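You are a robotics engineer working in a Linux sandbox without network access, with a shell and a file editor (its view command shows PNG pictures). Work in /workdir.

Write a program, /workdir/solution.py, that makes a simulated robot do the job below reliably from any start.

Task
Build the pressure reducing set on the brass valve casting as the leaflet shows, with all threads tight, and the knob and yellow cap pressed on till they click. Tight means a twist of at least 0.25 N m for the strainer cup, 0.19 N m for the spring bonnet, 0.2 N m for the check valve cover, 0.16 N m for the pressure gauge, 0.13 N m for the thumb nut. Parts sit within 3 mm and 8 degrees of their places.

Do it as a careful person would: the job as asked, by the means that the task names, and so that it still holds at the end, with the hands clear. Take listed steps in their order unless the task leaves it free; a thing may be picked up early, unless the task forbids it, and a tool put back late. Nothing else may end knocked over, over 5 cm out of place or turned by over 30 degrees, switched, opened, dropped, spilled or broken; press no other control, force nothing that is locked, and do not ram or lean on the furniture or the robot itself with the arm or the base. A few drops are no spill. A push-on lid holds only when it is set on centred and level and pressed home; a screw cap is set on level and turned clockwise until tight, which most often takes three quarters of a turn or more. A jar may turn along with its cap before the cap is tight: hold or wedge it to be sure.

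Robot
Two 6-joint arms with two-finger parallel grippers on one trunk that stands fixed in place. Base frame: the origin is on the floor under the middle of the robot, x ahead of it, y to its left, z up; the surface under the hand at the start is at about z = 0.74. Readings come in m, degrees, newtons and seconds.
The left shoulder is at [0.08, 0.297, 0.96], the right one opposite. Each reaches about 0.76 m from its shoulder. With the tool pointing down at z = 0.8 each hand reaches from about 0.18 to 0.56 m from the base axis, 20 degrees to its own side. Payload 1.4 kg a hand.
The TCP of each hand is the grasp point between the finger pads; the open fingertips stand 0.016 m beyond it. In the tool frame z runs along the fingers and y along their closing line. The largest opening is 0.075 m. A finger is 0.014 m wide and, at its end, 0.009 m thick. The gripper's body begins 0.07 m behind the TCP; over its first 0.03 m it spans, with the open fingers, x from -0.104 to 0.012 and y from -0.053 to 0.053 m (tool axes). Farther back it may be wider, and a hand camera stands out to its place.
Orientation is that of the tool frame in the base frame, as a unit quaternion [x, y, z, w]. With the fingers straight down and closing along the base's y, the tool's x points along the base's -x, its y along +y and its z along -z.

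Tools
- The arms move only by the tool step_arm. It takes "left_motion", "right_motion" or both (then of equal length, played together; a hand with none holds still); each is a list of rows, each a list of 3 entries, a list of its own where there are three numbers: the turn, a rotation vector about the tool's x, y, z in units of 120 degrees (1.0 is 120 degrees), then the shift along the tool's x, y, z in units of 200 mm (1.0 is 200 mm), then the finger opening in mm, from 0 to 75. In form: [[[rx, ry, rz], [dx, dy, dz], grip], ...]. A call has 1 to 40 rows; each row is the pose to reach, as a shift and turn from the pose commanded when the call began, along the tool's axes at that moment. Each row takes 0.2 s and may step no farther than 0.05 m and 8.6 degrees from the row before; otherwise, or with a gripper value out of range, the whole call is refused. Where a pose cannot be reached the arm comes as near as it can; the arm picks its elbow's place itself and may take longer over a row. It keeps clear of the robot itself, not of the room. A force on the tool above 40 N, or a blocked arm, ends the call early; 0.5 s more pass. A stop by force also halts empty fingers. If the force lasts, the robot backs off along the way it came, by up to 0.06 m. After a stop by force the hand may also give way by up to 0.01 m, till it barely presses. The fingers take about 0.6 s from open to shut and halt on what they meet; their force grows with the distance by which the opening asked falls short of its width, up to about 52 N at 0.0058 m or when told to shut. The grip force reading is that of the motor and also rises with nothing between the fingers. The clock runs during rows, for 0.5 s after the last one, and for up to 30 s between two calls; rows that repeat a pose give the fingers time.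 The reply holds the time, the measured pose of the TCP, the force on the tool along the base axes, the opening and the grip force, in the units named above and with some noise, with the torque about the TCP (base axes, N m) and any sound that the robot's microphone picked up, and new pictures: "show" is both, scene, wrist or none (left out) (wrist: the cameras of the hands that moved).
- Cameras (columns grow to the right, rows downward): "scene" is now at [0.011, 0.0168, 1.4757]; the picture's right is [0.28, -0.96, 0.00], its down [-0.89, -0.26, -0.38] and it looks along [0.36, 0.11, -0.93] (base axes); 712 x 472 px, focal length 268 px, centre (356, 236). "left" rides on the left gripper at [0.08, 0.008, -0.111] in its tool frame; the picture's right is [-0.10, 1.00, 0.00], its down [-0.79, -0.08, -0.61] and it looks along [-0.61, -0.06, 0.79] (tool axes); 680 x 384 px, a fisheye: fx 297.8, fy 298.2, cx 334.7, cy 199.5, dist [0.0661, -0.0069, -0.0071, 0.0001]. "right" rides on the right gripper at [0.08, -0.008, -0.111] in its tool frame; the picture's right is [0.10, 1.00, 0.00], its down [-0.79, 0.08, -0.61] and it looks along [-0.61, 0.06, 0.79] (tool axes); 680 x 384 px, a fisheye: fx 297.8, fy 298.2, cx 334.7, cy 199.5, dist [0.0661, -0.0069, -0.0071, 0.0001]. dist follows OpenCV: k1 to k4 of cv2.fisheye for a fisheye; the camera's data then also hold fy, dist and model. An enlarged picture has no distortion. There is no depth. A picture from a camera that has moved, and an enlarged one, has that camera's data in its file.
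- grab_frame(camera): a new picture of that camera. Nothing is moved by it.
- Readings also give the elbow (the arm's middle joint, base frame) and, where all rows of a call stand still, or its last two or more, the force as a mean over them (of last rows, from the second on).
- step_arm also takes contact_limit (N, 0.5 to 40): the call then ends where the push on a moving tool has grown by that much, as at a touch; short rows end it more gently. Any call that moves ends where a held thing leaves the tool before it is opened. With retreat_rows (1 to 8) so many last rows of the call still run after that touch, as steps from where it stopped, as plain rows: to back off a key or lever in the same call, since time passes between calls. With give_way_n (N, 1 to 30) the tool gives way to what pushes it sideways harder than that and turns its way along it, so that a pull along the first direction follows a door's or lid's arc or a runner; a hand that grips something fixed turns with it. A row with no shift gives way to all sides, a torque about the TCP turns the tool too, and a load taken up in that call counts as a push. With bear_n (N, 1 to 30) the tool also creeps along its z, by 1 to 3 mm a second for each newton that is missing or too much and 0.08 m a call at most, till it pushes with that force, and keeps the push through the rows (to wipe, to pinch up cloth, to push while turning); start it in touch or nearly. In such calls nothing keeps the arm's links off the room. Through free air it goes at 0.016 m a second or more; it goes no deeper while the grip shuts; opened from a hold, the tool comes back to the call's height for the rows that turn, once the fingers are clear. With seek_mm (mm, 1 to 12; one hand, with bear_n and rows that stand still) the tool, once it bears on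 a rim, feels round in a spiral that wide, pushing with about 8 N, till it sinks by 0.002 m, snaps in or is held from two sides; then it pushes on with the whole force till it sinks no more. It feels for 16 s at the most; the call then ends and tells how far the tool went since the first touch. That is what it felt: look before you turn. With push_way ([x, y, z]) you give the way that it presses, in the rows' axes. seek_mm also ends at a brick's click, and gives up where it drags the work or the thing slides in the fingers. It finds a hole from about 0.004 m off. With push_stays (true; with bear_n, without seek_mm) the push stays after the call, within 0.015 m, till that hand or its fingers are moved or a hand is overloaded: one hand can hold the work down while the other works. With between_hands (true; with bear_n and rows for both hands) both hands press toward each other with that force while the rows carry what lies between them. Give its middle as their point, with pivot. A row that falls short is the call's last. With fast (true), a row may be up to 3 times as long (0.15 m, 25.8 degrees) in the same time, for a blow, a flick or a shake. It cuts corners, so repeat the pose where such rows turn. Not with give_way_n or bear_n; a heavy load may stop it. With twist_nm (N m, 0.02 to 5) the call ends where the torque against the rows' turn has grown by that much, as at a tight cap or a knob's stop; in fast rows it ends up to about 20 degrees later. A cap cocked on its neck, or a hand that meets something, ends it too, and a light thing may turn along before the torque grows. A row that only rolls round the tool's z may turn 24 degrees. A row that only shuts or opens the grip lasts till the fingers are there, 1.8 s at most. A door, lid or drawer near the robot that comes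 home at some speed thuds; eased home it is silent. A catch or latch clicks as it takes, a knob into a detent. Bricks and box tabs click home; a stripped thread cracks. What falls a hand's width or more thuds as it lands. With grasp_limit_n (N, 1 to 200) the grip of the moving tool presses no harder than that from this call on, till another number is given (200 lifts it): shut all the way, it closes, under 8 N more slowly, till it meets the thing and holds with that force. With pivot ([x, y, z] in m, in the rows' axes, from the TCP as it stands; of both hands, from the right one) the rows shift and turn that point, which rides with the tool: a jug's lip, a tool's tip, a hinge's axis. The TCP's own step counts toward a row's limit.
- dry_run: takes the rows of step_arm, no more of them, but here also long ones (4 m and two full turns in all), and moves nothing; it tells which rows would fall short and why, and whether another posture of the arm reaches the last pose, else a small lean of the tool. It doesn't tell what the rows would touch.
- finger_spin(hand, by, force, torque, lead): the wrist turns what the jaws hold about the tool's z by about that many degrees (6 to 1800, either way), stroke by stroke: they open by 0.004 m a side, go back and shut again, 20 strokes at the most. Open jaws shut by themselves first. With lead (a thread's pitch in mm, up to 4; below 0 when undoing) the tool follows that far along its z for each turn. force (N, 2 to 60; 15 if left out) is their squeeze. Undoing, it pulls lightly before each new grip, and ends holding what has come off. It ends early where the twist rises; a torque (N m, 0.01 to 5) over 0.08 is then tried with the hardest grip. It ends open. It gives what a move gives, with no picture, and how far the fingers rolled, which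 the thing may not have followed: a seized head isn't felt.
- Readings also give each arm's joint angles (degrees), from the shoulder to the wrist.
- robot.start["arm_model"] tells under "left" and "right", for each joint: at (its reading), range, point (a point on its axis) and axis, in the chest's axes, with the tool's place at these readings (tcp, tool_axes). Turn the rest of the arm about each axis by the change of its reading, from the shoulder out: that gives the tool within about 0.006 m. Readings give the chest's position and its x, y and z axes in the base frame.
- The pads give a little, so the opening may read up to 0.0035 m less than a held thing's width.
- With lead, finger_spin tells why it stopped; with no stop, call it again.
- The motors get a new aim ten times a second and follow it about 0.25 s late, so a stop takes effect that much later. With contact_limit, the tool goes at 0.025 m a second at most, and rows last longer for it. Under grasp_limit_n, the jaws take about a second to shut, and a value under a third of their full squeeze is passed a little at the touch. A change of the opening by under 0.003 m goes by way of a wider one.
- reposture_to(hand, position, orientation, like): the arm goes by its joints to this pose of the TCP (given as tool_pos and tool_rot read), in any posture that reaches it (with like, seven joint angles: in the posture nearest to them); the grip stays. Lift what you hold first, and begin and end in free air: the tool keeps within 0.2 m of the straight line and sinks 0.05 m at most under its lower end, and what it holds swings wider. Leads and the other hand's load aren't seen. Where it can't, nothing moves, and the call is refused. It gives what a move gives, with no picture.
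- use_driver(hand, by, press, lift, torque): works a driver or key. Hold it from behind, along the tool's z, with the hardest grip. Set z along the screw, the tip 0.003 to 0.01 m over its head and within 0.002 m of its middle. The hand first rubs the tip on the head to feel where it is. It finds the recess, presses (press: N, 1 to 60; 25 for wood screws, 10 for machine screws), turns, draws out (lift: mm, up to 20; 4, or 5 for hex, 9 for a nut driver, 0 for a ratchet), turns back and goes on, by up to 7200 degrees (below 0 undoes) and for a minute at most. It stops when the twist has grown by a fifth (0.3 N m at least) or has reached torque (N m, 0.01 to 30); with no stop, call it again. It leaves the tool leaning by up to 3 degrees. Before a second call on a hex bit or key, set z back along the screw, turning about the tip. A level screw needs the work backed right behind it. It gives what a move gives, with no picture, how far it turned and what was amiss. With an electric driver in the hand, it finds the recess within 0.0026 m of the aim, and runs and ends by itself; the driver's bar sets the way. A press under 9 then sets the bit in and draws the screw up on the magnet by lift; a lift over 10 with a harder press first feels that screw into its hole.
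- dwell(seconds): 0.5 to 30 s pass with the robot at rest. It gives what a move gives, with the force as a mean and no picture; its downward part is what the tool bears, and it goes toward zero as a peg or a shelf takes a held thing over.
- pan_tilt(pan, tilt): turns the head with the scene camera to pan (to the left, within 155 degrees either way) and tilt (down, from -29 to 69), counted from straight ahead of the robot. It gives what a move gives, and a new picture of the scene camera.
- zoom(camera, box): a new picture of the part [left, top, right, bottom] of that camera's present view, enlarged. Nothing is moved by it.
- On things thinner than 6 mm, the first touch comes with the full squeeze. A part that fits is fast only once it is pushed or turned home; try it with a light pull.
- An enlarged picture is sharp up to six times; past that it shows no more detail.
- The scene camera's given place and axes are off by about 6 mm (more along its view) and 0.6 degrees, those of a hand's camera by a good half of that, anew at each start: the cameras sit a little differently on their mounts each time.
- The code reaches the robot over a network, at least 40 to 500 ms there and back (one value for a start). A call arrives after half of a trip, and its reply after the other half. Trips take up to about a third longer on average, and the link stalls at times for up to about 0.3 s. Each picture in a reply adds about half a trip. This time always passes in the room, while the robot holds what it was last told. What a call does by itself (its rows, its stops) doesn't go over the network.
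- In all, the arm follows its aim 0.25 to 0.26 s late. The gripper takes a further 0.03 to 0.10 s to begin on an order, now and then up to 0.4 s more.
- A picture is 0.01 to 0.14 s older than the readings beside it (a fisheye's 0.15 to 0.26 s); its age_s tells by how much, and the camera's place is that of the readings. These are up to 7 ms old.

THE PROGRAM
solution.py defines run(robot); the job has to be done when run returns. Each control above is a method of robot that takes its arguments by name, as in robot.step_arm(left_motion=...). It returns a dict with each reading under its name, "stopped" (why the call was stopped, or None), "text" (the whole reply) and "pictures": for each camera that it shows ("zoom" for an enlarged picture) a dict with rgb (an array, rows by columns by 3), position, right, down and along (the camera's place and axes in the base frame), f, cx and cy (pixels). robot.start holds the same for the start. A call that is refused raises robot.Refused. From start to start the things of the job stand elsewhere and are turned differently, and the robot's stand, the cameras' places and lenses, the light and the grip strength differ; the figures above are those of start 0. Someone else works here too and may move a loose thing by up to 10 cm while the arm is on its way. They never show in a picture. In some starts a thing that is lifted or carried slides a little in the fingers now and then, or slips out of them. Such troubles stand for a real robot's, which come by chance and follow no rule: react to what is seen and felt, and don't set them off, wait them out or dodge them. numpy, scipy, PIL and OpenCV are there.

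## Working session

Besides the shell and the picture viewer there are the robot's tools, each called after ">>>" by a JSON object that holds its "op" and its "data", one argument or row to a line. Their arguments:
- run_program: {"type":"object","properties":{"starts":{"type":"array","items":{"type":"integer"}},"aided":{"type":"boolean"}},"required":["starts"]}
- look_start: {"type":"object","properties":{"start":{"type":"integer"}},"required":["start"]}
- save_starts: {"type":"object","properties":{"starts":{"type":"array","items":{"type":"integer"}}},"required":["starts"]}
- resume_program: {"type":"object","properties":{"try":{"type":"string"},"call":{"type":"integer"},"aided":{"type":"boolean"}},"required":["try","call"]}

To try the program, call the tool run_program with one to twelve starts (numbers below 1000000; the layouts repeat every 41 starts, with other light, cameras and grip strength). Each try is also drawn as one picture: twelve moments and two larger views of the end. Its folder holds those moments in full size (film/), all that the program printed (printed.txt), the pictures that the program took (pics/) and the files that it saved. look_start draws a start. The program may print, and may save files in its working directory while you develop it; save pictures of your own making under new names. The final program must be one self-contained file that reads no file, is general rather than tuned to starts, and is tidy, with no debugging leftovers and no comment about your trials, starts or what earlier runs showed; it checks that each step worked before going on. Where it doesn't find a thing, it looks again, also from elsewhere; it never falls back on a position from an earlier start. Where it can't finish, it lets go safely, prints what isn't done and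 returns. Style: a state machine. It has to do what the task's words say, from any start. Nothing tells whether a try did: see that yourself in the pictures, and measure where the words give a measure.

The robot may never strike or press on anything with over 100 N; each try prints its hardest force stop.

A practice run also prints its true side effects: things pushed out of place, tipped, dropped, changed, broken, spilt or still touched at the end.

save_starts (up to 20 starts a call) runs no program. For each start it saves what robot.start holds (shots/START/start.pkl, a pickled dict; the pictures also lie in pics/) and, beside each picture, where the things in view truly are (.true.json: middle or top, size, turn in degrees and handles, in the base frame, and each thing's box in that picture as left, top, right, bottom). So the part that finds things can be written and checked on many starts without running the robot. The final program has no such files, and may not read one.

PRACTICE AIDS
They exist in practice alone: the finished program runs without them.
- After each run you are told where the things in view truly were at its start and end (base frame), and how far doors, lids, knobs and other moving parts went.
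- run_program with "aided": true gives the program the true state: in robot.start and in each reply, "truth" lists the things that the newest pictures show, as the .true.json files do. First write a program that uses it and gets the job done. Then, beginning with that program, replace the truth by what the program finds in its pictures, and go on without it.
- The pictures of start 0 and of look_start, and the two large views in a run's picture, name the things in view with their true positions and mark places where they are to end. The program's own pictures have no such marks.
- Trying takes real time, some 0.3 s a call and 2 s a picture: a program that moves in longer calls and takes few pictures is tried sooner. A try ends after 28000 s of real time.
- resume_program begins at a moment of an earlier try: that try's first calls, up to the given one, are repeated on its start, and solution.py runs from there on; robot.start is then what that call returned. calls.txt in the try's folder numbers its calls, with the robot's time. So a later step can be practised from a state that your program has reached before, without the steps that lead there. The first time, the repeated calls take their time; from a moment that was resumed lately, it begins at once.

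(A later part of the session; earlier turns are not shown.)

```bash
cd /workdir && cat src/g_plan.py src/f_hand.py src/h_rig.py
```

```text
# ---------------------------------------------------------------- room for the gripper

FINGER_BULK = np.array([(-62, -94, 30), (-50, -94, 30), (-36, -58, 23), (-5, -26, 9), (16.5, -5.4, 5)])


def box_outline(low, high, spacing):
    return Block(low, high, BLACK).skin(spacing * MM)[0]


HAND_BULK = np.concatenate([box_outline((-107, -56, -102), (15, 56, -60), 7),
                            box_outline((-80, -36, -180), (-8, 36, -102), 9),
                            box_outline((15, -26, -140), (100, 26, -103), 8)])


@lru_cache(maxsize=64)
def gripper_cloud(shut, opened):
    """Points in the tool frame that cover the gripper while it shuts; the openings are in mm."""
    points = []
    for z in np.r_[16.5:-8:-2.5, -10:-62:-6]:
        back, thick = (np.interp(z, FINGER_BULK[:, 0], FINGER_BULK[:, k]) for k in (1, 2))
        spacing, inner, outer = 3 if z > -8 else 7, shut / 2, opened / 2 + thick
        xs, ys = (np.linspace(a, b, int((b - a) / spacing) + 2) for a, b in ((back, 5.6), (inner, outer)))
        points += [(x, side * y, z) for x in xs for y in ys for side in (-1, 1)
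                   if z > 16 or x in (back, 5.6) or y in (inner, outer)]
    return np.r_[np.array(points) * MM, HAND_BULK]


def placed(cloud, p, R):
    """A cloud of points at each of several poses."""
    return p[..., None, :] + cloud @ np.swapaxes(R, -1, -2)


def cells_of(points):
    cells = np.rint((points[..., :2] - MAP_ORIGIN) / MM).astype(np.int32)
    return np.clip(cells[..., 0], 0, MAP_SHAPE[0] - 1), np.clip(cells[..., 1], 0, MAP_SHAPE[1] - 1)


class Terrain:
    """The heights of everything on the bench; the gripper always comes from above."""

    MARGINS = np.array([1.5, 3, 6, 10]) * MM

    def __init__(self, floor, solids):
        self.floor, self.things, self.levels = floor, np.zeros(MAP_SHAPE, np.float32), {}
        for solid in solids:
            points = solid.skin(1.5 * MM)[0]
            np.maximum.at(self.things, cells_of(points), points[:, 2].astype(np.float32))

    def overlap(self, points, margin):
        """How far each cloud of points would have to rise to keep a margin from things."""
        if margin not in self.levels:
            reach = int(margin / MM + 0.6)
            level = np.maximum(self.floor, self.things + np.float32(0.7 * margin))
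            level = cv2.dilate(level, np.ones((2 * round(0.42 * reach) + 1,) * 2, np.uint8))
            self.levels[margin] = cv2.dilate(level, cv2.getStructuringElement(cv2.MORPH_CROSS, (3, 3)),
                                             iterations=reach - round(0.42 * reach))
        return np.max(self.levels[margin][cells_of(points)] - points[..., 2], -1)

    def crowding(self, points):
        """The cost of a cloud's nearness to things; endless where it would touch them."""
        cost = np.inf
        for margin, lower in zip(self.MARGINS, (6, 2.5, 0.6, 0)):
            if self.overlap(points, margin) > 0.6 * MM:
                break
            cost = lower
        return cost


def best_first(nodes, limit=40.0):
    """Yields options by rising cost from (cost, node) pairs.

    A node that can be called is only worked out when its turn comes; it gives more such pairs,
    whose costs add to its own.
    """
    heap, count, spent = [], itertools.count(), 0.0
    while True:
        for cost, node in nodes:
            if spent + cost < limit:
                heapq.heappush(heap, (spent + cost, next(count), node))
        if not heap:
            return
        spent, _, node = heapq.heappop(heap)
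        nodes = node() if callable(node) else ()
        if not callable(node):
            node.cost = spent
            yield node


LEAN_LIMITS = (-48 * DEG, 36 * DEG)


def tool_turn(yaw, lean=0.0):
    """The tool pointing down; a lean below zero lowers its camera side."""
    return rot_z(yaw) @ rot([0, lean, 0]) @ DOWN


def pinched(kind, lean, point, depth):
    """A part's skin in the tool frame, with this point of it between the pads at this depth from the fingertips."""
    return (kind.points - point) @ tool_turn(0, lean) + UP * (FINGERTIP - depth)


def pad_contact(kind, lean, point, depth):
    """The width at which the pads meet a part, and the length along which they touch it."""
    local = pinched(kind, lean, point, depth)
    back = np.interp(local[:, 2] / MM, FINGER_BULK[:, 0], FINGER_BULK[:, 1]) * MM
    between = kind.points[(local[:, 2] < FINGERTIP) & (local[:, 0] < 5.4 * MM) & (local[:, 0] > back)]
    if not len(between):
        return 0.0, 0.0
    half = np.abs(between[:, 1]).max()
    touched = between[np.abs(between[:, 1]) > half - 0.3 * MM]
    if kind.round:
        touched = touched[np.abs(touched[:, 0]) < 2 * MM]
    return 2 * half, np.ptp(touched[:, 2]) if len(touched) else 0.0


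@lru_cache(maxsize=None)
def pinches(kind, lean, final):
    """Ways to hold a part with the tool leaning against its axis: (cost, point, depth, width)."""
    if not kind.round:
        options = [(np.array([x, 0, 5]) * MM, 4 * MM, cost) for x, cost in ((30, 0), (0, 9 if final else 1))]
    elif final:
        options = [(UP * (kind.tip + 2 * MM), 2 * MM, 0)]
    else:
        options = [(UP * h, depth, abs(h - kind.height / 2) / (20 * MM))
                   for h in np.arange(2 * MM, kind.height, 2 * MM) for depth in np.array([2, 5, 9]) * MM]
    found = []
    for point, depth, cost in options:
        width, length = pad_contact(kind, lean, point, depth)
        if not final:
            near = [pad_contact(kind, lean, point + UP * along * MM, depth + deeper * MM)[0]
                    for along, deeper in ((-3, 0), (3, 0), (0, 2))]
            cost += 3 * np.exp(-length / (5 * MM)) + 3 * (np.ptp([width, *near]) > 2 * MM)
        if final or length > 1.5 * MM:
            found.append((cost + 0.5 * (depth < 3 * MM), point, depth, width))
    kept, tips = [], []
    for cost, point, depth, width in sorted(found, key=lambda option: option[0]):
        tip = point + depth * tool_turn(0, lean)[:, 2]
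        if (all(norm(point - other[1]) > min(5 * MM, kind.height / 5) or depth != other[2] for other in kept)
                and all(norm(tip - other) > 1.5 * MM for other in tips)):
            kept.append((cost, point, depth, width))
            tips.append(tip)
    return kept[:12]


def fitting_holds(kind):
    """A part in the tool's frame as it is held for fitting, either way round, and the fingers' width."""
    _, point, depth, width = pinches(kind, 0.0, True)[0]
    return [Solid(kind.shape).relative(point + UP * (FINGERTIP - depth), tool_turn(yaw))
            for yaw in (0, np.pi)], round(width / MM)


class Stance:
    """A hand's pose in taking or leaving a part, with the openings in mm."""

    def __init__(self, arm, p, R, width, opening, lean=0.0):
        self.arm, self.p, self.R, self.width, self.opening, self.lean = arm, p, R, width, opening, lean
        self.cost = 0.0


def strain(arm, p, R):
    """The cost of poses near the end of an arm's reach, or with the wrist rolled far."""
    q = inverse(arm.hand, p, R) - arm.model.x[:6]
    room = joint_room(q)
    return np.where(room > 0.7 * DEG, 3 * np.exp(-np.abs(room) / (4 * DEG)) + 0.3 * np.abs(q[..., 5]), np.inf)


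def blocked_view(terrain, arm, p, R, target):
    """Whether something stands between the hand's camera and a point."""
    eye = p + R @ arm.mount_p
    sight = target + (eye - target)[..., None, :] * np.linspace(0.1, 0.9, 24)[:, None]
    return terrain.overlap(sight, 6 * MM) > 0


class GraspSearch:
    """The ways to take one part where it lies."""

    def __init__(self, kind, part, terrain):
        self.kind, self.part, self.terrain = kind, part, terrain
        self.own = Terrain(np.float32(0), [part])

    def at_lean(self, arms, lean, later=None):
        """Grasps with the tool at this lean against the part's axis.

        later is the tool's pitch when it puts the part down; without one, the grasps are for fitting.
        """
        R = self.part.R @ np.array([tool_turn(turn, lean) for turn in
                                    np.arange(0, 360, 7.5 if self.kind.round else 180) * DEG])
        pitch = np.arctan2(R[:, 2, 0], -R[:, 2, 2])
        sound = (np.abs(R[:, 2, 1]) < 0.3) & (pitch > LEAN_LIMITS[0] - 3 * DEG) & (pitch < LEAN_LIMITS[1] + 3 * DEG)
        R, tilt = R[sound], np.abs(pitch[sound]) / (30 * DEG) + 5 * np.abs(R[sound, 2, 1])
        for cost, point, depth, width in pinches(self.kind, lean, later is None) if sound.any() else ():
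            if later is not None:
                lowest = [np.min(cloud @ tool_turn(0, later)[2]) for cloud in
                          (pinched(self.kind, lean, point, depth), gripper_cloud(0, 0))]
                cost += max(lowest[0] - lowest[1] - MM, 0) / MM
            p = self.part.at(point) - R[:, :, 2] * (FINGERTIP - depth)
            for arm in arms:
                costs = cost + tilt + strain(arm, p, R)
                costs += 2 * blocked_view(self.terrain, arm, p + UP * 0.04, R, self.part.middle + UP * 5 * MM)
                for k in np.flatnonzero(np.isfinite(costs)):
                    yield costs[k], partial(self.openings, arm, p[k], R[k], round(width / MM), lean)

    def openings(self, arm, p, R, width, lean):
        for opening in {min(w, 74) for w in (width + 8, width + 16, round(self.kind.diameter / MM) + 14)}:
            cost = self.terrain.crowding(placed(gripper_cloud(width, opening), p, R))
            if np.isfinite(cost):
                cost += self.own.crowding(placed(gripper_cloud(opening, opening), p, R)) / 2
                yield cost + opening * 1e-3, Stance(arm, p, R, width, opening, lean)

    def for_turning(self, arms, quarters):
        """Grasps, the best first, from which the part can be put down so many quarter turns from upright."""
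        nodes, steady = [], (3 if self.kind.top_heavy and not quarters else 10) * DEG
        for lean in np.arange(-180, 180, 6) * DEG:
            pitch, rest = rest_pitch(self.kind, lean, quarters)
            if rest <= steady:
                nodes.append((rest / (4 * DEG) + abs(pitch) / (12 * DEG), partial(self.at_lean, arms, lean, pitch)))
        return best_first(nodes, 26)


def rest_pitch(kind, lean, quarters):
    """The tool's pitch for putting down a part held at this lean, and how far the part must then tip.

    The part is to rest so many quarter turns from upright.
    """
    wishes = wrap(lean + np.array([-1, 1]) * quarters * np.pi / 2)
    pitches = np.clip(wishes, LEAN_LIMITS[0], LEAN_LIMITS[1] + 6 * DEG * kind.top_heavy)
    best = np.argmin(np.abs(wishes - pitches) + 0.01 * np.abs(pitches))
    return pitches[best], abs(wishes[best] - pitches[best])


def places(kind, arm, held, width, quarters, terrain, spots, afterwards=lambda p, R: 0):
    """The ways to put down what a hand holds; afterwards gives the cost of the part's resting poses."""
    pitch = rest_pitch(kind, np.arctan2(held.axis[0], -held.axis[2]), quarters)[0]
    R = np.array([tool_turn(yaw, pitch) for yaw in np.arange(0, 360, 15) * DEG])
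    cloud = np.r_[gripper_cloud(round(width), min(round(width) + 12, 75)), held.skin(3 * MM)[0]]

    def crowding(p, R):
        yield 2 * terrain.crowding(placed(cloud, p, R)), Stance(arm, p, R, width, min(width + 12, OPEN))

    for cost, spot in spots[arm.hand]:
        p = spot - (R @ held.middle) * [1, 1, 0] - UP * np.min(cloud @ R[0, 2])
        for k, total in enumerate(cost + strain(arm, p, R) + afterwards(p + R @ held.p, R @ held.R)):
            yield total, partial(crowding, p[k], R[k])


# ---------------------------------------------------------------- the gripper

FINGERTIP = 16.5 * MM
FINGER_OUTLINE = np.array([[(5.4, 6.5, -3.2), (5.4, 3.3, 14.8)], [(5.4, 0, 14.8), (-5.0, 0, 14.8)],
                           [(-5.0, 0, 14.8), (-23.2, 0.5, -3.2)]]) * MM


def finger(side):
    """One finger in the tool frame, with its pad on the plane y = 0."""
    levels = [(15.5, -5.2, 3.4), (-5, -25, 7), (-36, -56, 22), (-50, -92, 28), (-62, -92, 28)]
    return Group(*[Hull([(x, side * y, z) for z, back, thick in pair for x in (5.6, back) for y in (0, thick)])
                   for pair in zip(levels, levels[1:])])


FINGERS = {side: finger(side) for side in (-1, 1)}
PALM = Hull(list(itertools.product((-107, 15), (-56, 56), (-102, -60))))


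def fingers_at(p, R, width):
    """The fingers' pieces for a tool pose and an opening in mm."""
    return [Solid(piece.shape, p + R[:, 1] * side * width * MM / 2, R)
            for side, group in FINGERS.items() for piece in group.pieces]


def find_mount(view, width):
    """The camera's true place in the tool frame, from a picture of the open fingers in that frame."""
    share = np.linspace(0.12, 0.88, 14)[:, None]
    line = np.concatenate([a + share * (b - a) for a, b in FINGER_OUTLINE]) + [0, width * MM / 2, 0]
    along = np.repeat(unit(FINGER_OUTLINE[:, 1] - FINGER_OUTLINE[:, 0]), len(share), 0)
    image, pixels = tone(view, 2.0), []
    shifts = np.stack(np.meshgrid(*[np.arange(-70, 71, 2)] * 2), -1).reshape(-1, 1, 2)
    for mirror in ([1, 1, 1], [1, -1, 1]):
        guess = view.project(line * mirror)
        normals = 2 * unit(view.project((line + 1e-4 * along) * mirror) - guess)[:, ::-1] * [1, -1]
        contrast = norm(sample(image, guess + shifts + normals) - sample(image, guess + shifts - normals))
        pixels.append(guess + shifts[np.minimum(contrast, 1.2).mean(1).argmax()])
    points, tangents = (np.r_[v, v * [1, -1, 1]] for v in (line, along))
    p = gauss_newton(lambda p: (view.posed(p, view.R).project(points) - np.concatenate(pixels)).ravel(),
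                     view.p, np.full(3, 1e-5))[0]
    p, met, _ = fit_edges(lambda _: [(lambda p: (view.posed(p, view.R), points), tangents, None)],
                          p, [4 * MM] * 3, np.array([1, 0.6, 0.4]) * MM)
    return p if met > 0.6 and norm(p - view.p) < 14 * MM else None


# ---------------------------------------------------------------- cameras and arms together

HOME = {"left": np.array([0.30, 0.36, 0.97]), "right": np.array([0.30, -0.38, 0.97])}
HEAD_POSES = ((0, 62), (-6, 58), (6, 66))


class Rig:
    """The robot with its cameras, calibrated against the bench."""

    def __init__(self, robot):
        self.robot = robot
        self.arms = {hand: Arm(robot, hand) for hand in SIDE}
        self.head_poses = itertools.cycle(HEAD_POSES)
        self.head = self.rise = self.tilt = self.board = self.mat = None

    def swing(self, hand, p, R):
        """A quick move high above the bench."""
        arm = self.arms[hand]
        arm.play_path([arm.solve(p, R)], fast=True)

    def zoom(self, camera, wide, point, half):
        centre = np.clip(wide.project(point), half, wide.size - half)
        reply = self.robot.zoom(camera=camera, box=np.r_[centre - half, centre + half].tolist())
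        return View(reply["pictures"]["zoom"])

    def head_views(self):
        """The head camera's picture and enlarged tiles of it, taken with both arms out of the way."""
        for hand, side in SIDE.items():
            self.swing(hand, np.array([0.1, 0.6 * side, 1.0]), tool_turn(60 * DEG * side))
        if not self.board:
            self.head = dict(zip(("pan", "tilt"), next(self.head_poses)))
        wide = View(self.robot.pan_tilt(**self.head)["pictures"]["scene"])
        tiles = [self.zoom("scene", wide, np.array([x, y, 0.76]), wide.size / 12)
                 for x in (0.25, 0.43, 0.62) for y in (0.40, 0.14, -0.12, -0.38)]
        for hand in SIDE:
            self.swing(hand, HOME[hand], tool_turn(0))
        if not self.board:
            self.board, self.rise, self.tilt = fit_board(tiles)
        wide, *tiles = (view.posed(view.p + UP * self.rise, self.tilt @ view.R) for view in (wide, *tiles))
        self.mat = self.mat or MatMap(tiles)
        return wide, tiles

    def hand_view(self, hand, searches=(5, 3)):
        """A wide picture from a hand; tells too whether it refined what is known of that hand's pose."""
        arm = self.arms[hand]
        arm.rest()
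        raw = View(self.robot.grab_frame(camera=hand)["pictures"][hand])
        guess = arm.place_camera(raw)
        located = self.mat.locate(guess, searches)
        if located:
            arm.learn(guess, *located)
        return arm.place_camera(raw), bool(located)

    def hand_zoom(self, hand, point, half):
        """An enlarged picture round a point."""
        arm = self.arms[hand]
        arm.rest()
        p, R = arm.pose
        wide = arm.camera.posed(p + R @ arm.mount_p, R @ arm.mount_R)
        return arm.place_camera(self.zoom(hand, wide, point, np.clip(half * wide.scale(point), 57, 190)))

    def find_fingers(self, hand):
        arm = self.arms[hand]
        p, R = arm.pose
        view = self.hand_zoom(hand, p + R[:, 2] * 5 * MM, 0.062)
        mount = find_mount(view.posed(arm.mount_p, R.T @ view.R), arm.width)
        if mount is not None:
            arm.mount_p = mount
        return mount is not None

    def calibrate(self, hand):
        """Finds where the hand's camera sits, and where the hand truly is, from pictures of fingers and mat."""
        side, found, fingers = SIDE[hand], 0, False
        stops = ((0.38, 0.40, 0.96, 0, 0), (0.36, 0.36, 0.95, 70, 0), (0.38, 0.30, 0.95, -70, 0),
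                 (0.44, 0.30, 0.96, 0, -25), (0.33, 0.08, 0.95, -40, 0), (0.33, 0.44, 0.96, 30, -10),
                 (0.40, 0.20, 0.95, 30, 0), (0.36, 0.42, 0.95, -35, 0))
        for count, (x, y, z, yaw, pitch) in enumerate(stops):
            if count >= 5 and found >= 3 and fingers:
                break
            self.swing(hand, np.array([x, y * side, z]), tool_turn(yaw * side * DEG, pitch * DEG))
            fingers = fingers or self.find_fingers(hand)
            found += self.hand_view(hand, (36, 8, 3) if found < 3 else (14, 5, 3))[1]
        self.swing(hand, HOME[hand], tool_turn(0))
        if not (found and fingers):
            raise Trouble(f"the {hand} hand's camera could not be calibrated")
```

```bash
cd /workdir && cat src/j_scene.py src/e_kit.py
```

```text
# ---------------------------------------------------------------- where things are

PLAN_STEP = 0.7 * MM
NEAR_BODY = 0.33
YAW_STEP = 5 * DEG


class Scene:
    """What is known of the things on the bench."""

    def __init__(self, rig):
        self.rig, self.board, grid = rig, rig.board, rig.mat.grid
        frame = self.board.centre, rot_z(self.board.yaw)
        self.loose = {name: part.carried(*frame) for name, part in SOCKETS.items()}
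        self.pegs = [peg.carried(*frame) for peg in PEGS]
        self.fitted, self.reserved, self.ruled_out = [], [], []
        self.casting = self.leaflet = None
        sideways = in_strips(self.board.to_local, grid)[..., 1]
        outside = in_strips(self.board.outside, grid)
        self.floor = np.where((sideways < WORK_AREA[1]) | (sideways > WORK_AREA[2]), TABLE_Z + 0.09,
                              np.where(outside < 0, BOARD_Z, TABLE_Z)).astype(np.float32)
        self.floor[in_strips(BODY.distance, grid) < 0] = BODY.shape.corners[:, 2].max()
        on_mat = cv2.morphologyEx((rig.mat.weight > 0).astype(np.uint8), cv2.MORPH_CLOSE, np.ones((9, 9))) > 0
        self.flat = (outside < -3 * MM) | ((outside > 3 * MM) & on_mat & (in_strips(self.board.in_work_area, grid) > 0))

    def built(self, names=None):
        """The fitted parts, or those named, in their places on the casting."""
        return [KINDS[name].seated.carried(self.casting.p, self.casting.R) for name in self.fitted
                if names is None or name in names]

    def assembled(self):
        return Solid(assembly(*self.fitted), self.casting.p, self.casting.R)

    def solids(self, without=None):
        pegs = self.pegs
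        if without in self.loose and KINDS[without].round:
            pegs = [peg for peg in pegs if norm((peg.middle - self.loose[without].p)[:2]) > 4 * MM]
        return [self.casting, *self.built(), *pegs, *[p for name, p in self.loose.items() if name != without]]

    def terrain(self, without=None):
        return Terrain(self.floor, self.solids(without) + self.reserved)

    def missing(self):
        return [kind for name, kind in KINDS.items() if name not in self.loose and name not in self.fitted]

    # ---- looking with the head

    def survey(self, wide, tiles):
        """Finds everything anew; a part that is still where it was is taken first."""
        middle = self.board.centre[1]
        evidence = Evidence(plan_view(wide, tiles, np.array([0.19, middle - 0.65, 0]),
                                      np.array([0.80, middle + 0.34, 0]), TABLE_Z, PLAN_STEP), self.board)
        if not self.leaflet:
            self.add_leaflet(evidence.find_leaflet())
        if self.leaflet:
            evidence.claim(self.leaflet)
        evidence.blank(in_strips(self.board.to_local, evidence.ground)[..., 0] > 0.33)
        fits = [evidence.follow(self.assembled(), 24)] if self.casting else []
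        if not fits or fits[0].quality < 0.3:
            fits.append(evidence.find_casting(assembly(*self.fitted)))
        seen = max(fits, key=lambda seen: seen.score)
        if seen.quality < 0.15:
            raise Trouble("the casting was not found")
        near = [tile for tile in tiles if tile.shows(tile.project(seen.solid.skin(6 * MM)[0])).any()]
        found = refine(seen.solid, near, [0.003, 0.003, 0], [0, 0, 0.02], (3, 2, 1, 0.6))[0]
        self.casting = Solid(CASTING, found.p, found.R)
        evidence.claim(found)
        for name, part in list(self.loose.items()):
            seen = evidence.confirm(part)
            if seen.quality > 0.25 or seen.shown < 0.4:
                evidence.claim(part)
            else:
                del self.loose[name]
        for solid in self.pegs + self.ruled_out:
            evidence.claim(solid)
        self.loose.update({name: seen.solid for name, seen in evidence.find(self.missing()).items()})

    def add_leaflet(self, leaflet):
        if leaflet:
            self.leaflet, local = leaflet, in_strips(leaflet.local, self.rig.mat.grid)
            under = (local[..., 0] > -4 * MM) & (np.abs(local[..., 1]) < 0.218)
            self.floor[under] = TABLE_Z + np.clip(2.2 * local[under, 0] + 0.015, 0, 0.275)

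    # ---- looking with a hand

    def evidence(self, arm, wide, view, point, span, known):
        """What a hand's pictures show round a point, less the robot and the known things."""
        evidence = Evidence(plan_view(wide, [view], point - span, point + span, point[2], PLAN_STEP), self.board)
        robot = [*fingers_at(*arm.pose, arm.width), Solid(PALM, *arm.pose), BODY]
        for solid in robot + [solid for solid in known if solid and norm(solid.middle - point) < solid.size + 2 * span]:
            evidence.claim(solid)
        return evidence

    def look_at(self, arm, kind):
        """Finds a loose part exactly, with the hand above where it is thought to be; None if it is not seen."""
        part, known = self.loose[kind.name], self.solids(kind.name)
        wide = self.rig.hand_view(arm.hand)[0]
        view = self.rig.hand_zoom(arm.hand, part.middle, part.size + 12 * MM)
        edges = part.edges(view.p, 2 * MM)[0]
        before = [solid for solid in known if solid.hides(edges, view.p).mean() > 0.06]
        evidence = self.evidence(arm, wide, view, part.middle, 0.14, [self.leaflet, *before])
        seen = evidence.confirm(part, 6)
        on_peg = kind.name in SOCKETS and part.axis[2] > 0.99 and part.p[2] > BOARD_Z + 4 * MM
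        if seen.quality < 0.25 or not on_peg:
            other = evidence.search(kind, evidence.view.project(seen.solid.middle), 8)
            seen = other if other.score > seen.score + 0.1 * abs(seen.score) else seen
        if seen.quality < 0.2 and seen.outline < 0.35:
            for solid in known:
                evidence.claim(solid)
            seen = evidence.find([kind], 0.35).get(kind.name)
        if not seen or seen.shown < 0.35:
            return None
        level = kind.round and abs(seen.solid.axis[2]) > 0.999
        self.loose[kind.name] = refine(seen.solid, [view], [0.003, 0.003, 0.0002], 0 if level else [0.02, 0.02, 0.05],
                                       (2, 1.5, 1, 0.6), fingers_at(*arm.pose, arm.width) + before)[0]
        return self.loose[kind.name]

    def look_round(self, arm, point):
        """Looks for the missing parts near a point."""
        wide = self.rig.hand_view(arm.hand)[0]
        view = self.rig.hand_zoom(arm.hand, point, 0.1)
        evidence = self.evidence(arm, wide, view, point, 0.13, [self.leaflet, *self.solids()])
        self.loose.update({name: seen.solid for name, seen in evidence.find(self.missing(), 0.4).items()})

    def look_at_casting(self, arm, wide, point, others):
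        """Finds the casting exactly, with the hand above a point of it; gives the picture."""
        view = self.rig.hand_zoom(arm.hand, point, 0.07)
        others = others + fingers_at(*arm.pose, arm.width)

        def fit(casting):
            built = [KINDS[name].seated.carried(casting.p, casting.R) for name in self.fitted]
            return refine(casting, [view], [0.003, 0.003, 0.0002], [0, 0, 0.02], (3, 2, 1, 0.6, 0.4), others + built)

        casting, share = fit(self.casting)
        if share < 0.45:
            found = self.evidence(arm, wide, view, point, 0.2, others).follow(self.assembled(), 18).solid
            casting, share, was = *max(fit(Solid(CASTING, found.p, found.R)), (casting, share), key=lambda pair: pair[1]), 0
            while was + 0.03 < share < 0.55:
                starts = [casting.turned(point + casting.R[:, 0] * along, rot_z(turn * DEG))
                          for along in (-0.06, 0.06) for turn in (-2.5, 2.5)]
                casting, share, was = *max(*map(fit, starts), (casting, share), key=lambda pair: pair[1]), share
        if share < 0.22:
            raise Trouble("the casting is not where it was seen")
        self.casting = casting
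        return view

    # ---- room on the bench

    def free_spots(self, terrain):
        """For each hand, the best places to put a part down: (cost, point)."""
        level, free = (cv2.distanceTransform(mask.astype(np.uint8), cv2.DIST_L2, 3)[::8, ::8].ravel() * MM
                       for mask in (self.flat, ~grow(terrain.things > 0, 3) & (self.floor < BOARD_Z + MM)))
        points = np.c_[self.rig.mat.grid[::8, ::8, :2].reshape(-1, 2), self.floor[::8, ::8].ravel()]
        cost = (np.interp(level, [0.012, 0.025, 0.04], [30, 3, 0]) + np.interp(free, [0.025, 0.045, 0.08], [30, 3, 0])
                + np.interp(points[:, 0], [0.2, 0.3, 0.4], [6, 2, 0]))
        reach = {hand: norm((points - base_of(hand))[:, :2]) for hand in SIDE}
        cost += np.interp(reach["right"], [0.44, 0.48, 0.52], [0, 2, 12])
        spots = {}
        for hand in SIDE:
            total = cost + np.interp(reach[hand], [0.2, 0.26, 0.43, 0.48, 0.53], [30, 0, 0, 2, 30])
            spots[hand] = []
            while len(spots[hand]) < 8 and total.min() < 25:
                best = points[total.argmin()]
                spots[hand].append((total.min(), best))
                total = np.where(norm(points - best) < 0.035, np.inf, total)
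        return spots

    def settled(self, kind, part, quarters):
        """Where a part that was let go will come to rest."""
        axis = (UP, unit(part.axis * [1, 1, 0]), -UP)[quarters]
        R = rot_between(part.axis, axis) @ part.R
        rested = Solid(kind.shape, part.middle - R @ part.local(part.middle), R)
        rested.p[2] += self.floor[cells_of(rested.middle)] - rested.skin(1.5 * MM)[0][:, 2].min()
        return rested

    def in_the_way(self, shift):
        """The loose parts that the casting would meet if it slid this far."""
        return [name for name, part in self.loose.items() if norm(part.middle - self.casting.middle) < 0.3 and
                self.casting.distance(part.skin(4 * MM)[0] - np.outer([0.5, 1.1], shift)[:, None]).min() < 0.012]

    def casting_shift(self):
        """How the casting is to slide so that the right hand works well at all its ports; None if it need not."""
        ports = self.casting.at(np.outer(list(PORTS.values()), [MM, 0, 0]))
        skin, bench = self.casting.skin(6 * MM)[0] + UP * MM, Terrain(self.floor, [])
        feet, lever = skin[skin[:, 2] < TABLE_Z + 2 * MM], KINDS["stop lever"]
        turns = [(self.casting.R @ rot_z(np.pi) @ hold.R.T, hold.p) for hold in fitting_holds(lever)[0]]

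        def awkward(shift):
            reach = norm((ports + shift - base_of("right"))[:, :2])
            stem = self.casting.at([lever.port, 0, lever.mouth]) + shift
            return (np.max(np.interp(reach, [0.2, 0.25, 0.46, 0.49, 0.6], [6, 0, 0, 2, 35])
                           + np.interp((ports + shift)[:, 0], [0.22, 0.31], [7, 0]))
                    + min(20, *[strain(self.rig.arms["right"], stem - R @ p, R) for R, p in turns]))

        best, least = None, awkward(np.zeros(3)) - 2
        for way, length in itertools.product(range(0, 360, 15), np.arange(0.025, 0.1, 0.01)):
            shift = heading(way * DEG) * length
            cost = awkward(shift) + length / 0.04
            if cost < least and bench.overlap(skin + shift, 6 * MM) < 0 and self.board.in_work_area(feet + shift).all():
                cost += 1.5 * len(self.in_the_way(shift))
                best, least = (shift, cost) if cost < least else (best, least)
        return best


class Site:
    """A part's place on the casting, and the room that the right hand has there."""

    def __init__(self, scene, kind):
        self.scene, self.kind, self.arm = scene, kind, scene.rig.arms["right"]
        stack = [name for name in scene.fitted if KINDS[name].port == kind.port and name != kind.name]
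        self.top = max([kind.mouth] + [KINDS[name].seat + KINDS[name].height for name in stack])
        pieces = [piece for piece, local in zip(scene.casting.pieces(), CASTING.pieces)
                  if abs(local.middle[0] - kind.port) > 4 * MM or local.size > 0.1]
        self.around = Terrain(scene.floor, [*pieces, *scene.built([name for name in KINDS if KINDS[name].port != kind.port]),
                                            *[part for name, part in scene.loose.items() if name != kind.name]])

    def at(self, z):
        return self.scene.casting.at([self.kind.port, 0, z])

    def part(self, z):
        """The part in its place with its foot at this height; a lever points away from the other ports."""
        return Solid(self.kind.shape, self.at(z), self.scene.casting.R @ rot_z(np.pi))

    def turn_for(self, held, yaw):
        """The tool's turn that stands the held part upright, and a lever along the casting."""
        R = tool_turn(yaw)
        R = rot_between(R @ held.axis, UP) @ R
        if self.kind.round:
            return R
        return rot_z(azimuth(self.part(0).R[:, 0]) - azimuth(R @ held.R[:, 0])) @ R

    def best_hold(self):
        holds, width = fitting_holds(self.kind)
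        return holds[np.argmin([self.plan(hold, width)[0] + cost for hold, cost in zip(holds, (0, 3))])]

    def room(self, p, R, width):
        """The cost of the tool's poses, for want of reach or room."""
        room, cloud = strain(self.arm, p, R), gripper_cloud(round(width), round(width) + 8)
        for k in np.flatnonzero(np.isfinite(room)):
            reached = room[k] < 1 or self.arm.reaches(p[k], R[k], DEG)
            room[k] += self.around.crowding(placed(cloud, p[k], R[k])) if reached else np.inf
        if self.at(0)[0] < NEAR_BODY + 0.03 and np.isfinite(room).any():
            q = inverse("right", p, R) - self.arm.model.x[:6]
            order = np.flatnonzero(np.isfinite(room))
            order = order[np.argsort(q[order, 5])]
            room[order[np.repeat(grow(self.arm.blocked(q[order[::2]])[None], 3)[0], 2)[:len(order)]]] = np.inf
        return room

    def plan(self, held, width):
        """Gives the cost and yaw of the best stance, and how far the tool can turn from there, on and back."""
        kind, arm = self.kind, self.arm
        yaws = np.arange(-np.pi, np.pi, YAW_STEP) if kind.round else np.zeros(1)
        R = np.array([self.turn_for(held, yaw) for yaw in yaws])
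        p = self.at(kind.seat if kind.fix else kind.start) - R @ held.p
        room = self.room(p, R, width)
        cost = room + np.minimum(strain(arm, p + UP * (self.top - kind.start + 0.01), R), 8)
        cost += 3 * blocked_view(self.around, arm, p + UP * 0.03, R, self.at(kind.mouth + 4 * MM))
        free = room < max(4.5, room.min() + 2)
        back, on = (np.array([np.argmin(np.r_[free[(k + way * np.arange(1, 46)) % len(yaws)], False])
                              for k in range(len(yaws))]) for way in (1, -1))
        if kind.fix == "screw":
            cost += np.where(back + on < 5, np.inf, 40 / (back + on + 1) + 3 * np.exp(-on / 12))
        best = cost.argmin()
        return cost[best], yaws[best], -on[best] * YAW_STEP, back[best] * YAW_STEP


# ---------------------------------------------------------------- the kit

MAT, WOOD, BRASS, BLACK, WHITE, GREY, STEEL, BLUE, GREEN, YELLOW, ORANGE, RED, CLEAR = range(13)
ALONG_X = rot([0, np.pi / 2, 0])


def ring(inner, outer, height, colour):
    return Lathe([(inner, 0, colour), (outer, 0), (outer, height), (inner, height)])


SHAPES = {
    "cup seal": ring(18, 21.5, 3.6, BLACK),
    "strainer mesh": Lathe([(9.3, 0, WHITE), (11.6, 0), (11.6, 5.3, GREY), (11.6, 54.7, WHITE), (11.6, 60),
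                            (9.3, 60, BLACK)]),
    "strainer cup": Lathe([(18, 0, BLACK), (21.6, 0), (21.6, 14), (19.3, 14, CLEAR), (19.3, 55), (16.5, 61), (0, 61),
                           (0, 57), (15.5, 57), (15.5, 14, BLACK), (18, 14)]),
    "reducer cartridge": Lathe([(0, 0, BLUE), (11, 0), (11, 16), (6, 16, BRASS), (6, 31.7), (4.8, 33), (0, 33)]),
    "diaphragm": Lathe([(6.4, 0, BLACK), (18, 0), (18, 3), (10, 3, STEEL), (10, 12.3), (9, 13.2), (6.4, 13.2)]),
    "slip ring": ring(14.6, 17.9, 10, WHITE),
    "coil spring": ring(10.2, 13.2, 40, GREEN),
    "spring plate": Lathe([(0, 0, BRASS), (9.2, 0), (9.2, 6), (13.6, 6), (13.6, 9), (6, 9), (6, 18), (5, 19), (0, 19)]),
    "spring bonnet": Lathe([(22.5, 0, BLACK), (25.3, 0), (25.3, 16.7), (23.5, 18.8), (18.3, 18.8), (18.3, 60.4),
                            (17, 62), (8, 62, BRASS), (8, 71.7), (6.8, 73), (0, 73), (0, 58, BLACK), (14.5, 58),
                            (14.5, 14), (22.5, 14)]),
    "setting knob": Lathe([(8.3, 0, GREEN), (17, 0), (17, 15.9), (15, 18), (0, 18), (0, 10), (8.3, 10)]),
    "fibre washer": ring(13.3, 16.5, 3.2, ORANGE),
    "check valve": Lathe([(0, 0, WHITE), (10, 0), (10, 22), (7, 22, GREY), (7, 35.4), (0, 35.4)]),
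    "check valve cover": Lathe([(13.5, 0, BRASS), (16.5, 0), (16.5, 11.4), (15.5, 12.5), (10.9, 12.5), (10.9, 21),
                                (12.6, 21), (12.6, 26), (11.9, 27.4), (0, 27.4), (0, 23), (8, 23), (8, 10),
                                (13.5, 10)]),
    "pressure gauge": Lathe([(0, 0, BRASS), (6.6, 0), (6.6, 14), (9.6, 14), (9.6, 23, BLACK), (18.5, 23), (20.3, 24.2),
                             (20.3, 41), (18.4, 42, WHITE), (0, 42)]),
    "test point cap": Lathe([(5.9, 0, YELLOW), (7.6, 0), (8.1, 0.6), (8.1, 15.5), (7, 17), (0, 17), (0, 11),
                             (4.85, 11), (4.85, 1.2)]),
    "thumb nut": Lathe([(3.5, 0, BRASS), (6, 0), (6, 4.8), (9.4, 4.8), (9.4, 13.8), (3.5, 13.8)]),
    "stop lever": Group(Block((-8.9, -7.4, 0), (-4.85, 7.4, 8), STEEL), Block((4.85, -7.4, 0), (8.9, 7.4, 8), STEEL),
                        Block((-4.85, -7.4, 0), (4.85, -3.5, 8), STEEL), Block((-4.85, 3.5, 0), (4.85, 7.4, 8), STEEL),
                        Block((8.9, -7.4, 4.5), (24, 7.4, 8), STEEL), Block((24, -8.3, 2), (55.5, 8.3, 11.5), RED)),
}

PORTS = {"stem": -113, "strainer": -57, "reducer": 3, "check": 57, "test": 88, "gauge": 122}


def port(name, *profile):
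    return Lathe([(0, 14, BRASS), *profile]), (PORTS[name] * MM, 0, 0)


CASTING = Group(
    port("stem", (17, 14), (19.5, 25), (10, 39), (10, 47.3), (3, 47.3), (3, 64.3), (1.9, 65.4), (0, 65.4)),
    port("strainer", (19, 14), (22, 30), (22, 42.2), (17.4, 42.2), (17.4, 54.5), (16.5, 55.5), (13.8, 55.5),
         (12.5, 54.2), (12.5, 37), (0, 37)),
    port("reducer", (21, 14), (24, 30), (24, 53.6), (21.4, 53.6), (21.4, 64.3), (20.6, 65.2), (19.2, 65.2),
         (18.4, 64.2), (18.4, 53.4), (12.8, 53.4), (11.8, 52.4), (11.8, 37), (0, 37)),
    port("check", (14, 14), (16.3, 30), (16.3, 50), (12.9, 50), (12.9, 60.7), (12.1, 61.5), (11.4, 61.5), (10.3, 60.4),
         (10.3, 37), (0, 37)),
    port("test", (8.4, 14), (8.4, 45), (4.6, 45), (4.6, 54.2), (3.6, 55.4), (0, 55.4)),
    port("gauge", (10.4, 14), (10.4, 51.5), (8.1, 51.5), (6.8, 50.4), (6.8, 37), (0, 37)),
    (Lathe([(0, 0, BRASS), (12.8, 0), (12.8, 13), (19.3, 13), (19.3, 25), (16.3, 25), (16.3, 299), (19.3, 299),
            (19.3, 311), (12.8, 311), (12.8, 324), (0, 324)]), (-0.161, 0, 0.0215), ALONG_X),
    *[Block((s - 10.3, -36, 0), (s + 10.3, 36, 6), BRASS) for s in (-57, 97)],
    Block((-117.4, -3.1, 47), (-108.6, 3.1, 55), BRASS), Block((-147, -4.3, 38), (-140, 4.3, 49), BRASS))


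class Kind:
    """What is known of a part; heights are in mm above the casting's feet.

    seat: where its foot ends up. mouth: where its foot can first catch on something.
    start: where its foot is when it is let go, or when turning or pressing begins.
    tip: how far above its foot the fingertips hold it for fitting.
    plain: the share of its edges that must be met in a picture of it in its place. fix: how it is made fast.
    """

    def __init__(self, name, port, seat, start, mouth, tip, plain, fix=None, torque=0.0, pitch=1.5,
                 either_way=False, top_heavy=False):
        self.name, self.shape, self.port, self.plain = name, SHAPES[name], PORTS[port] * MM, plain
        self.seat, self.start, self.mouth, self.tip = seat * MM, start * MM, mouth * MM, tip * MM
        self.fix, self.torque, self.pitch = fix, torque, pitch * MM
        self.round, self.either_way, self.top_heavy = isinstance(self.shape, Lathe), either_way, top_heavy
        self.seated = Solid(self.shape, [self.port, 0, self.seat], rot_z(np.pi))

    @cached_property
    def points(self):
        return skin_of(self.shape, 1.5 * MM)[0]

    @cached_property
    def colours(self):
        return skin_of(self.shape, 1.5 * MM)[2]

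    @cached_property
    def height(self):
        return self.points[:, 2].max()

    @cached_property
    def diameter(self):
        return 2 * self.points[:, 1].max()


KINDS = {kind.name: kind for kind in (
    Kind("cup seal", "strainer", 42, 43, 55.5, 0, 0.7, either_way=True),
    Kind("strainer mesh", "strainer", 37, 38, 55.5, 38, 0.5, either_way=True),
    Kind("strainer cup", "strainer", 46, 50.5, 55.5, 36, 0.55, "screw", 0.25),
    Kind("reducer cartridge", "reducer", 37, 41, 53.5, 25, 0.65),
    Kind("diaphragm", "reducer", 53, 60, 70, 7, 0.7),
    Kind("slip ring", "reducer", 57, 60.5, 65, 5.5, 0.7, either_way=True),
    Kind("coil spring", "reducer", 57, 58, 68, 22, 0.43, either_way=True),
    Kind("spring plate", "reducer", 91, 91.5, 97, 12, 0.7),
    Kind("spring bonnet", "reducer", 53, 57.7, 65, 40, 0.6, "screw", 0.19),
    Kind("setting knob", "reducer", 115, 118, 126, 3, 0.6, "click"),
    Kind("fibre washer", "check", 49, 50.5, 61.5, 0, 0.8, either_way=True),
    Kind("check valve", "check", 37, 40, 61.5, 26, 0.55),
    Kind("check valve cover", "check", 53, 57.3, 61.5, 4, 0.55, "screw", 0.2),
    Kind("test point cap", "test", 44, 47, 55.4, 8, 0.6, "click"),
    Kind("pressure gauge", "gauge", 40, 44, 51.5, 27, 0.6, "screw", 0.16, top_heavy=True),
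    Kind("stop lever", "stem", 48, 49, 65.6, 1, 0.6),
    Kind("thumb nut", "stem", 56, 62, 65.6, 6, 0.6, "screw", 0.13, pitch=1.0))}


@lru_cache(maxsize=None)
def assembly(*names):
    """The casting with these parts in their places, as one shape."""
    pieces = CASTING.pieces + [piece for name in names for piece in KINDS[name].seated.pieces()]
    return Group(*[(piece.shape, piece.p, piece.R) for piece in pieces])


def peg(x, y, radius, height):
    return Solid(Lathe([(0, 0, WOOD), (radius, 0), (radius, height), (0, height)]), (x * MM, y * MM, 0))


PEGS = [peg(100, 140, 12, 10), peg(-38, 140, 19, 13), peg(-38, 70, 14, 10), peg(-38, -70, 14, 13),
        peg(30, 70, 14, 11), peg(100, -140, 11, 13),
        Solid(Block((-116, 14, 0), (-88, 26, 10), WOOD)), Solid(Block((-116, 62, 0), (-88, 69, 10), WOOD))]
SOCKETS = {name: Solid(SHAPES[name], np.array(place) * MM, rot_z(np.pi / 2)) for name, place in (
    ("strainer mesh", (100, 140, 10)), ("cup seal", (-38, 140, 10)), ("diaphragm", (-38, 70, 10)),
    ("fibre washer", (-38, -70, 10)), ("stop lever", (-102, 20, 6)))}
LEAFLET = Hull([(x, y, z) for x, z in ((-4, 0), (-4, 6), (120, 275), (170, 275), (170, 0)) for y in (-218, 218)])
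BODY = Solid(Hull(list(itertools.product((-100, 160), (-450, 450), (735, 860)))))
```

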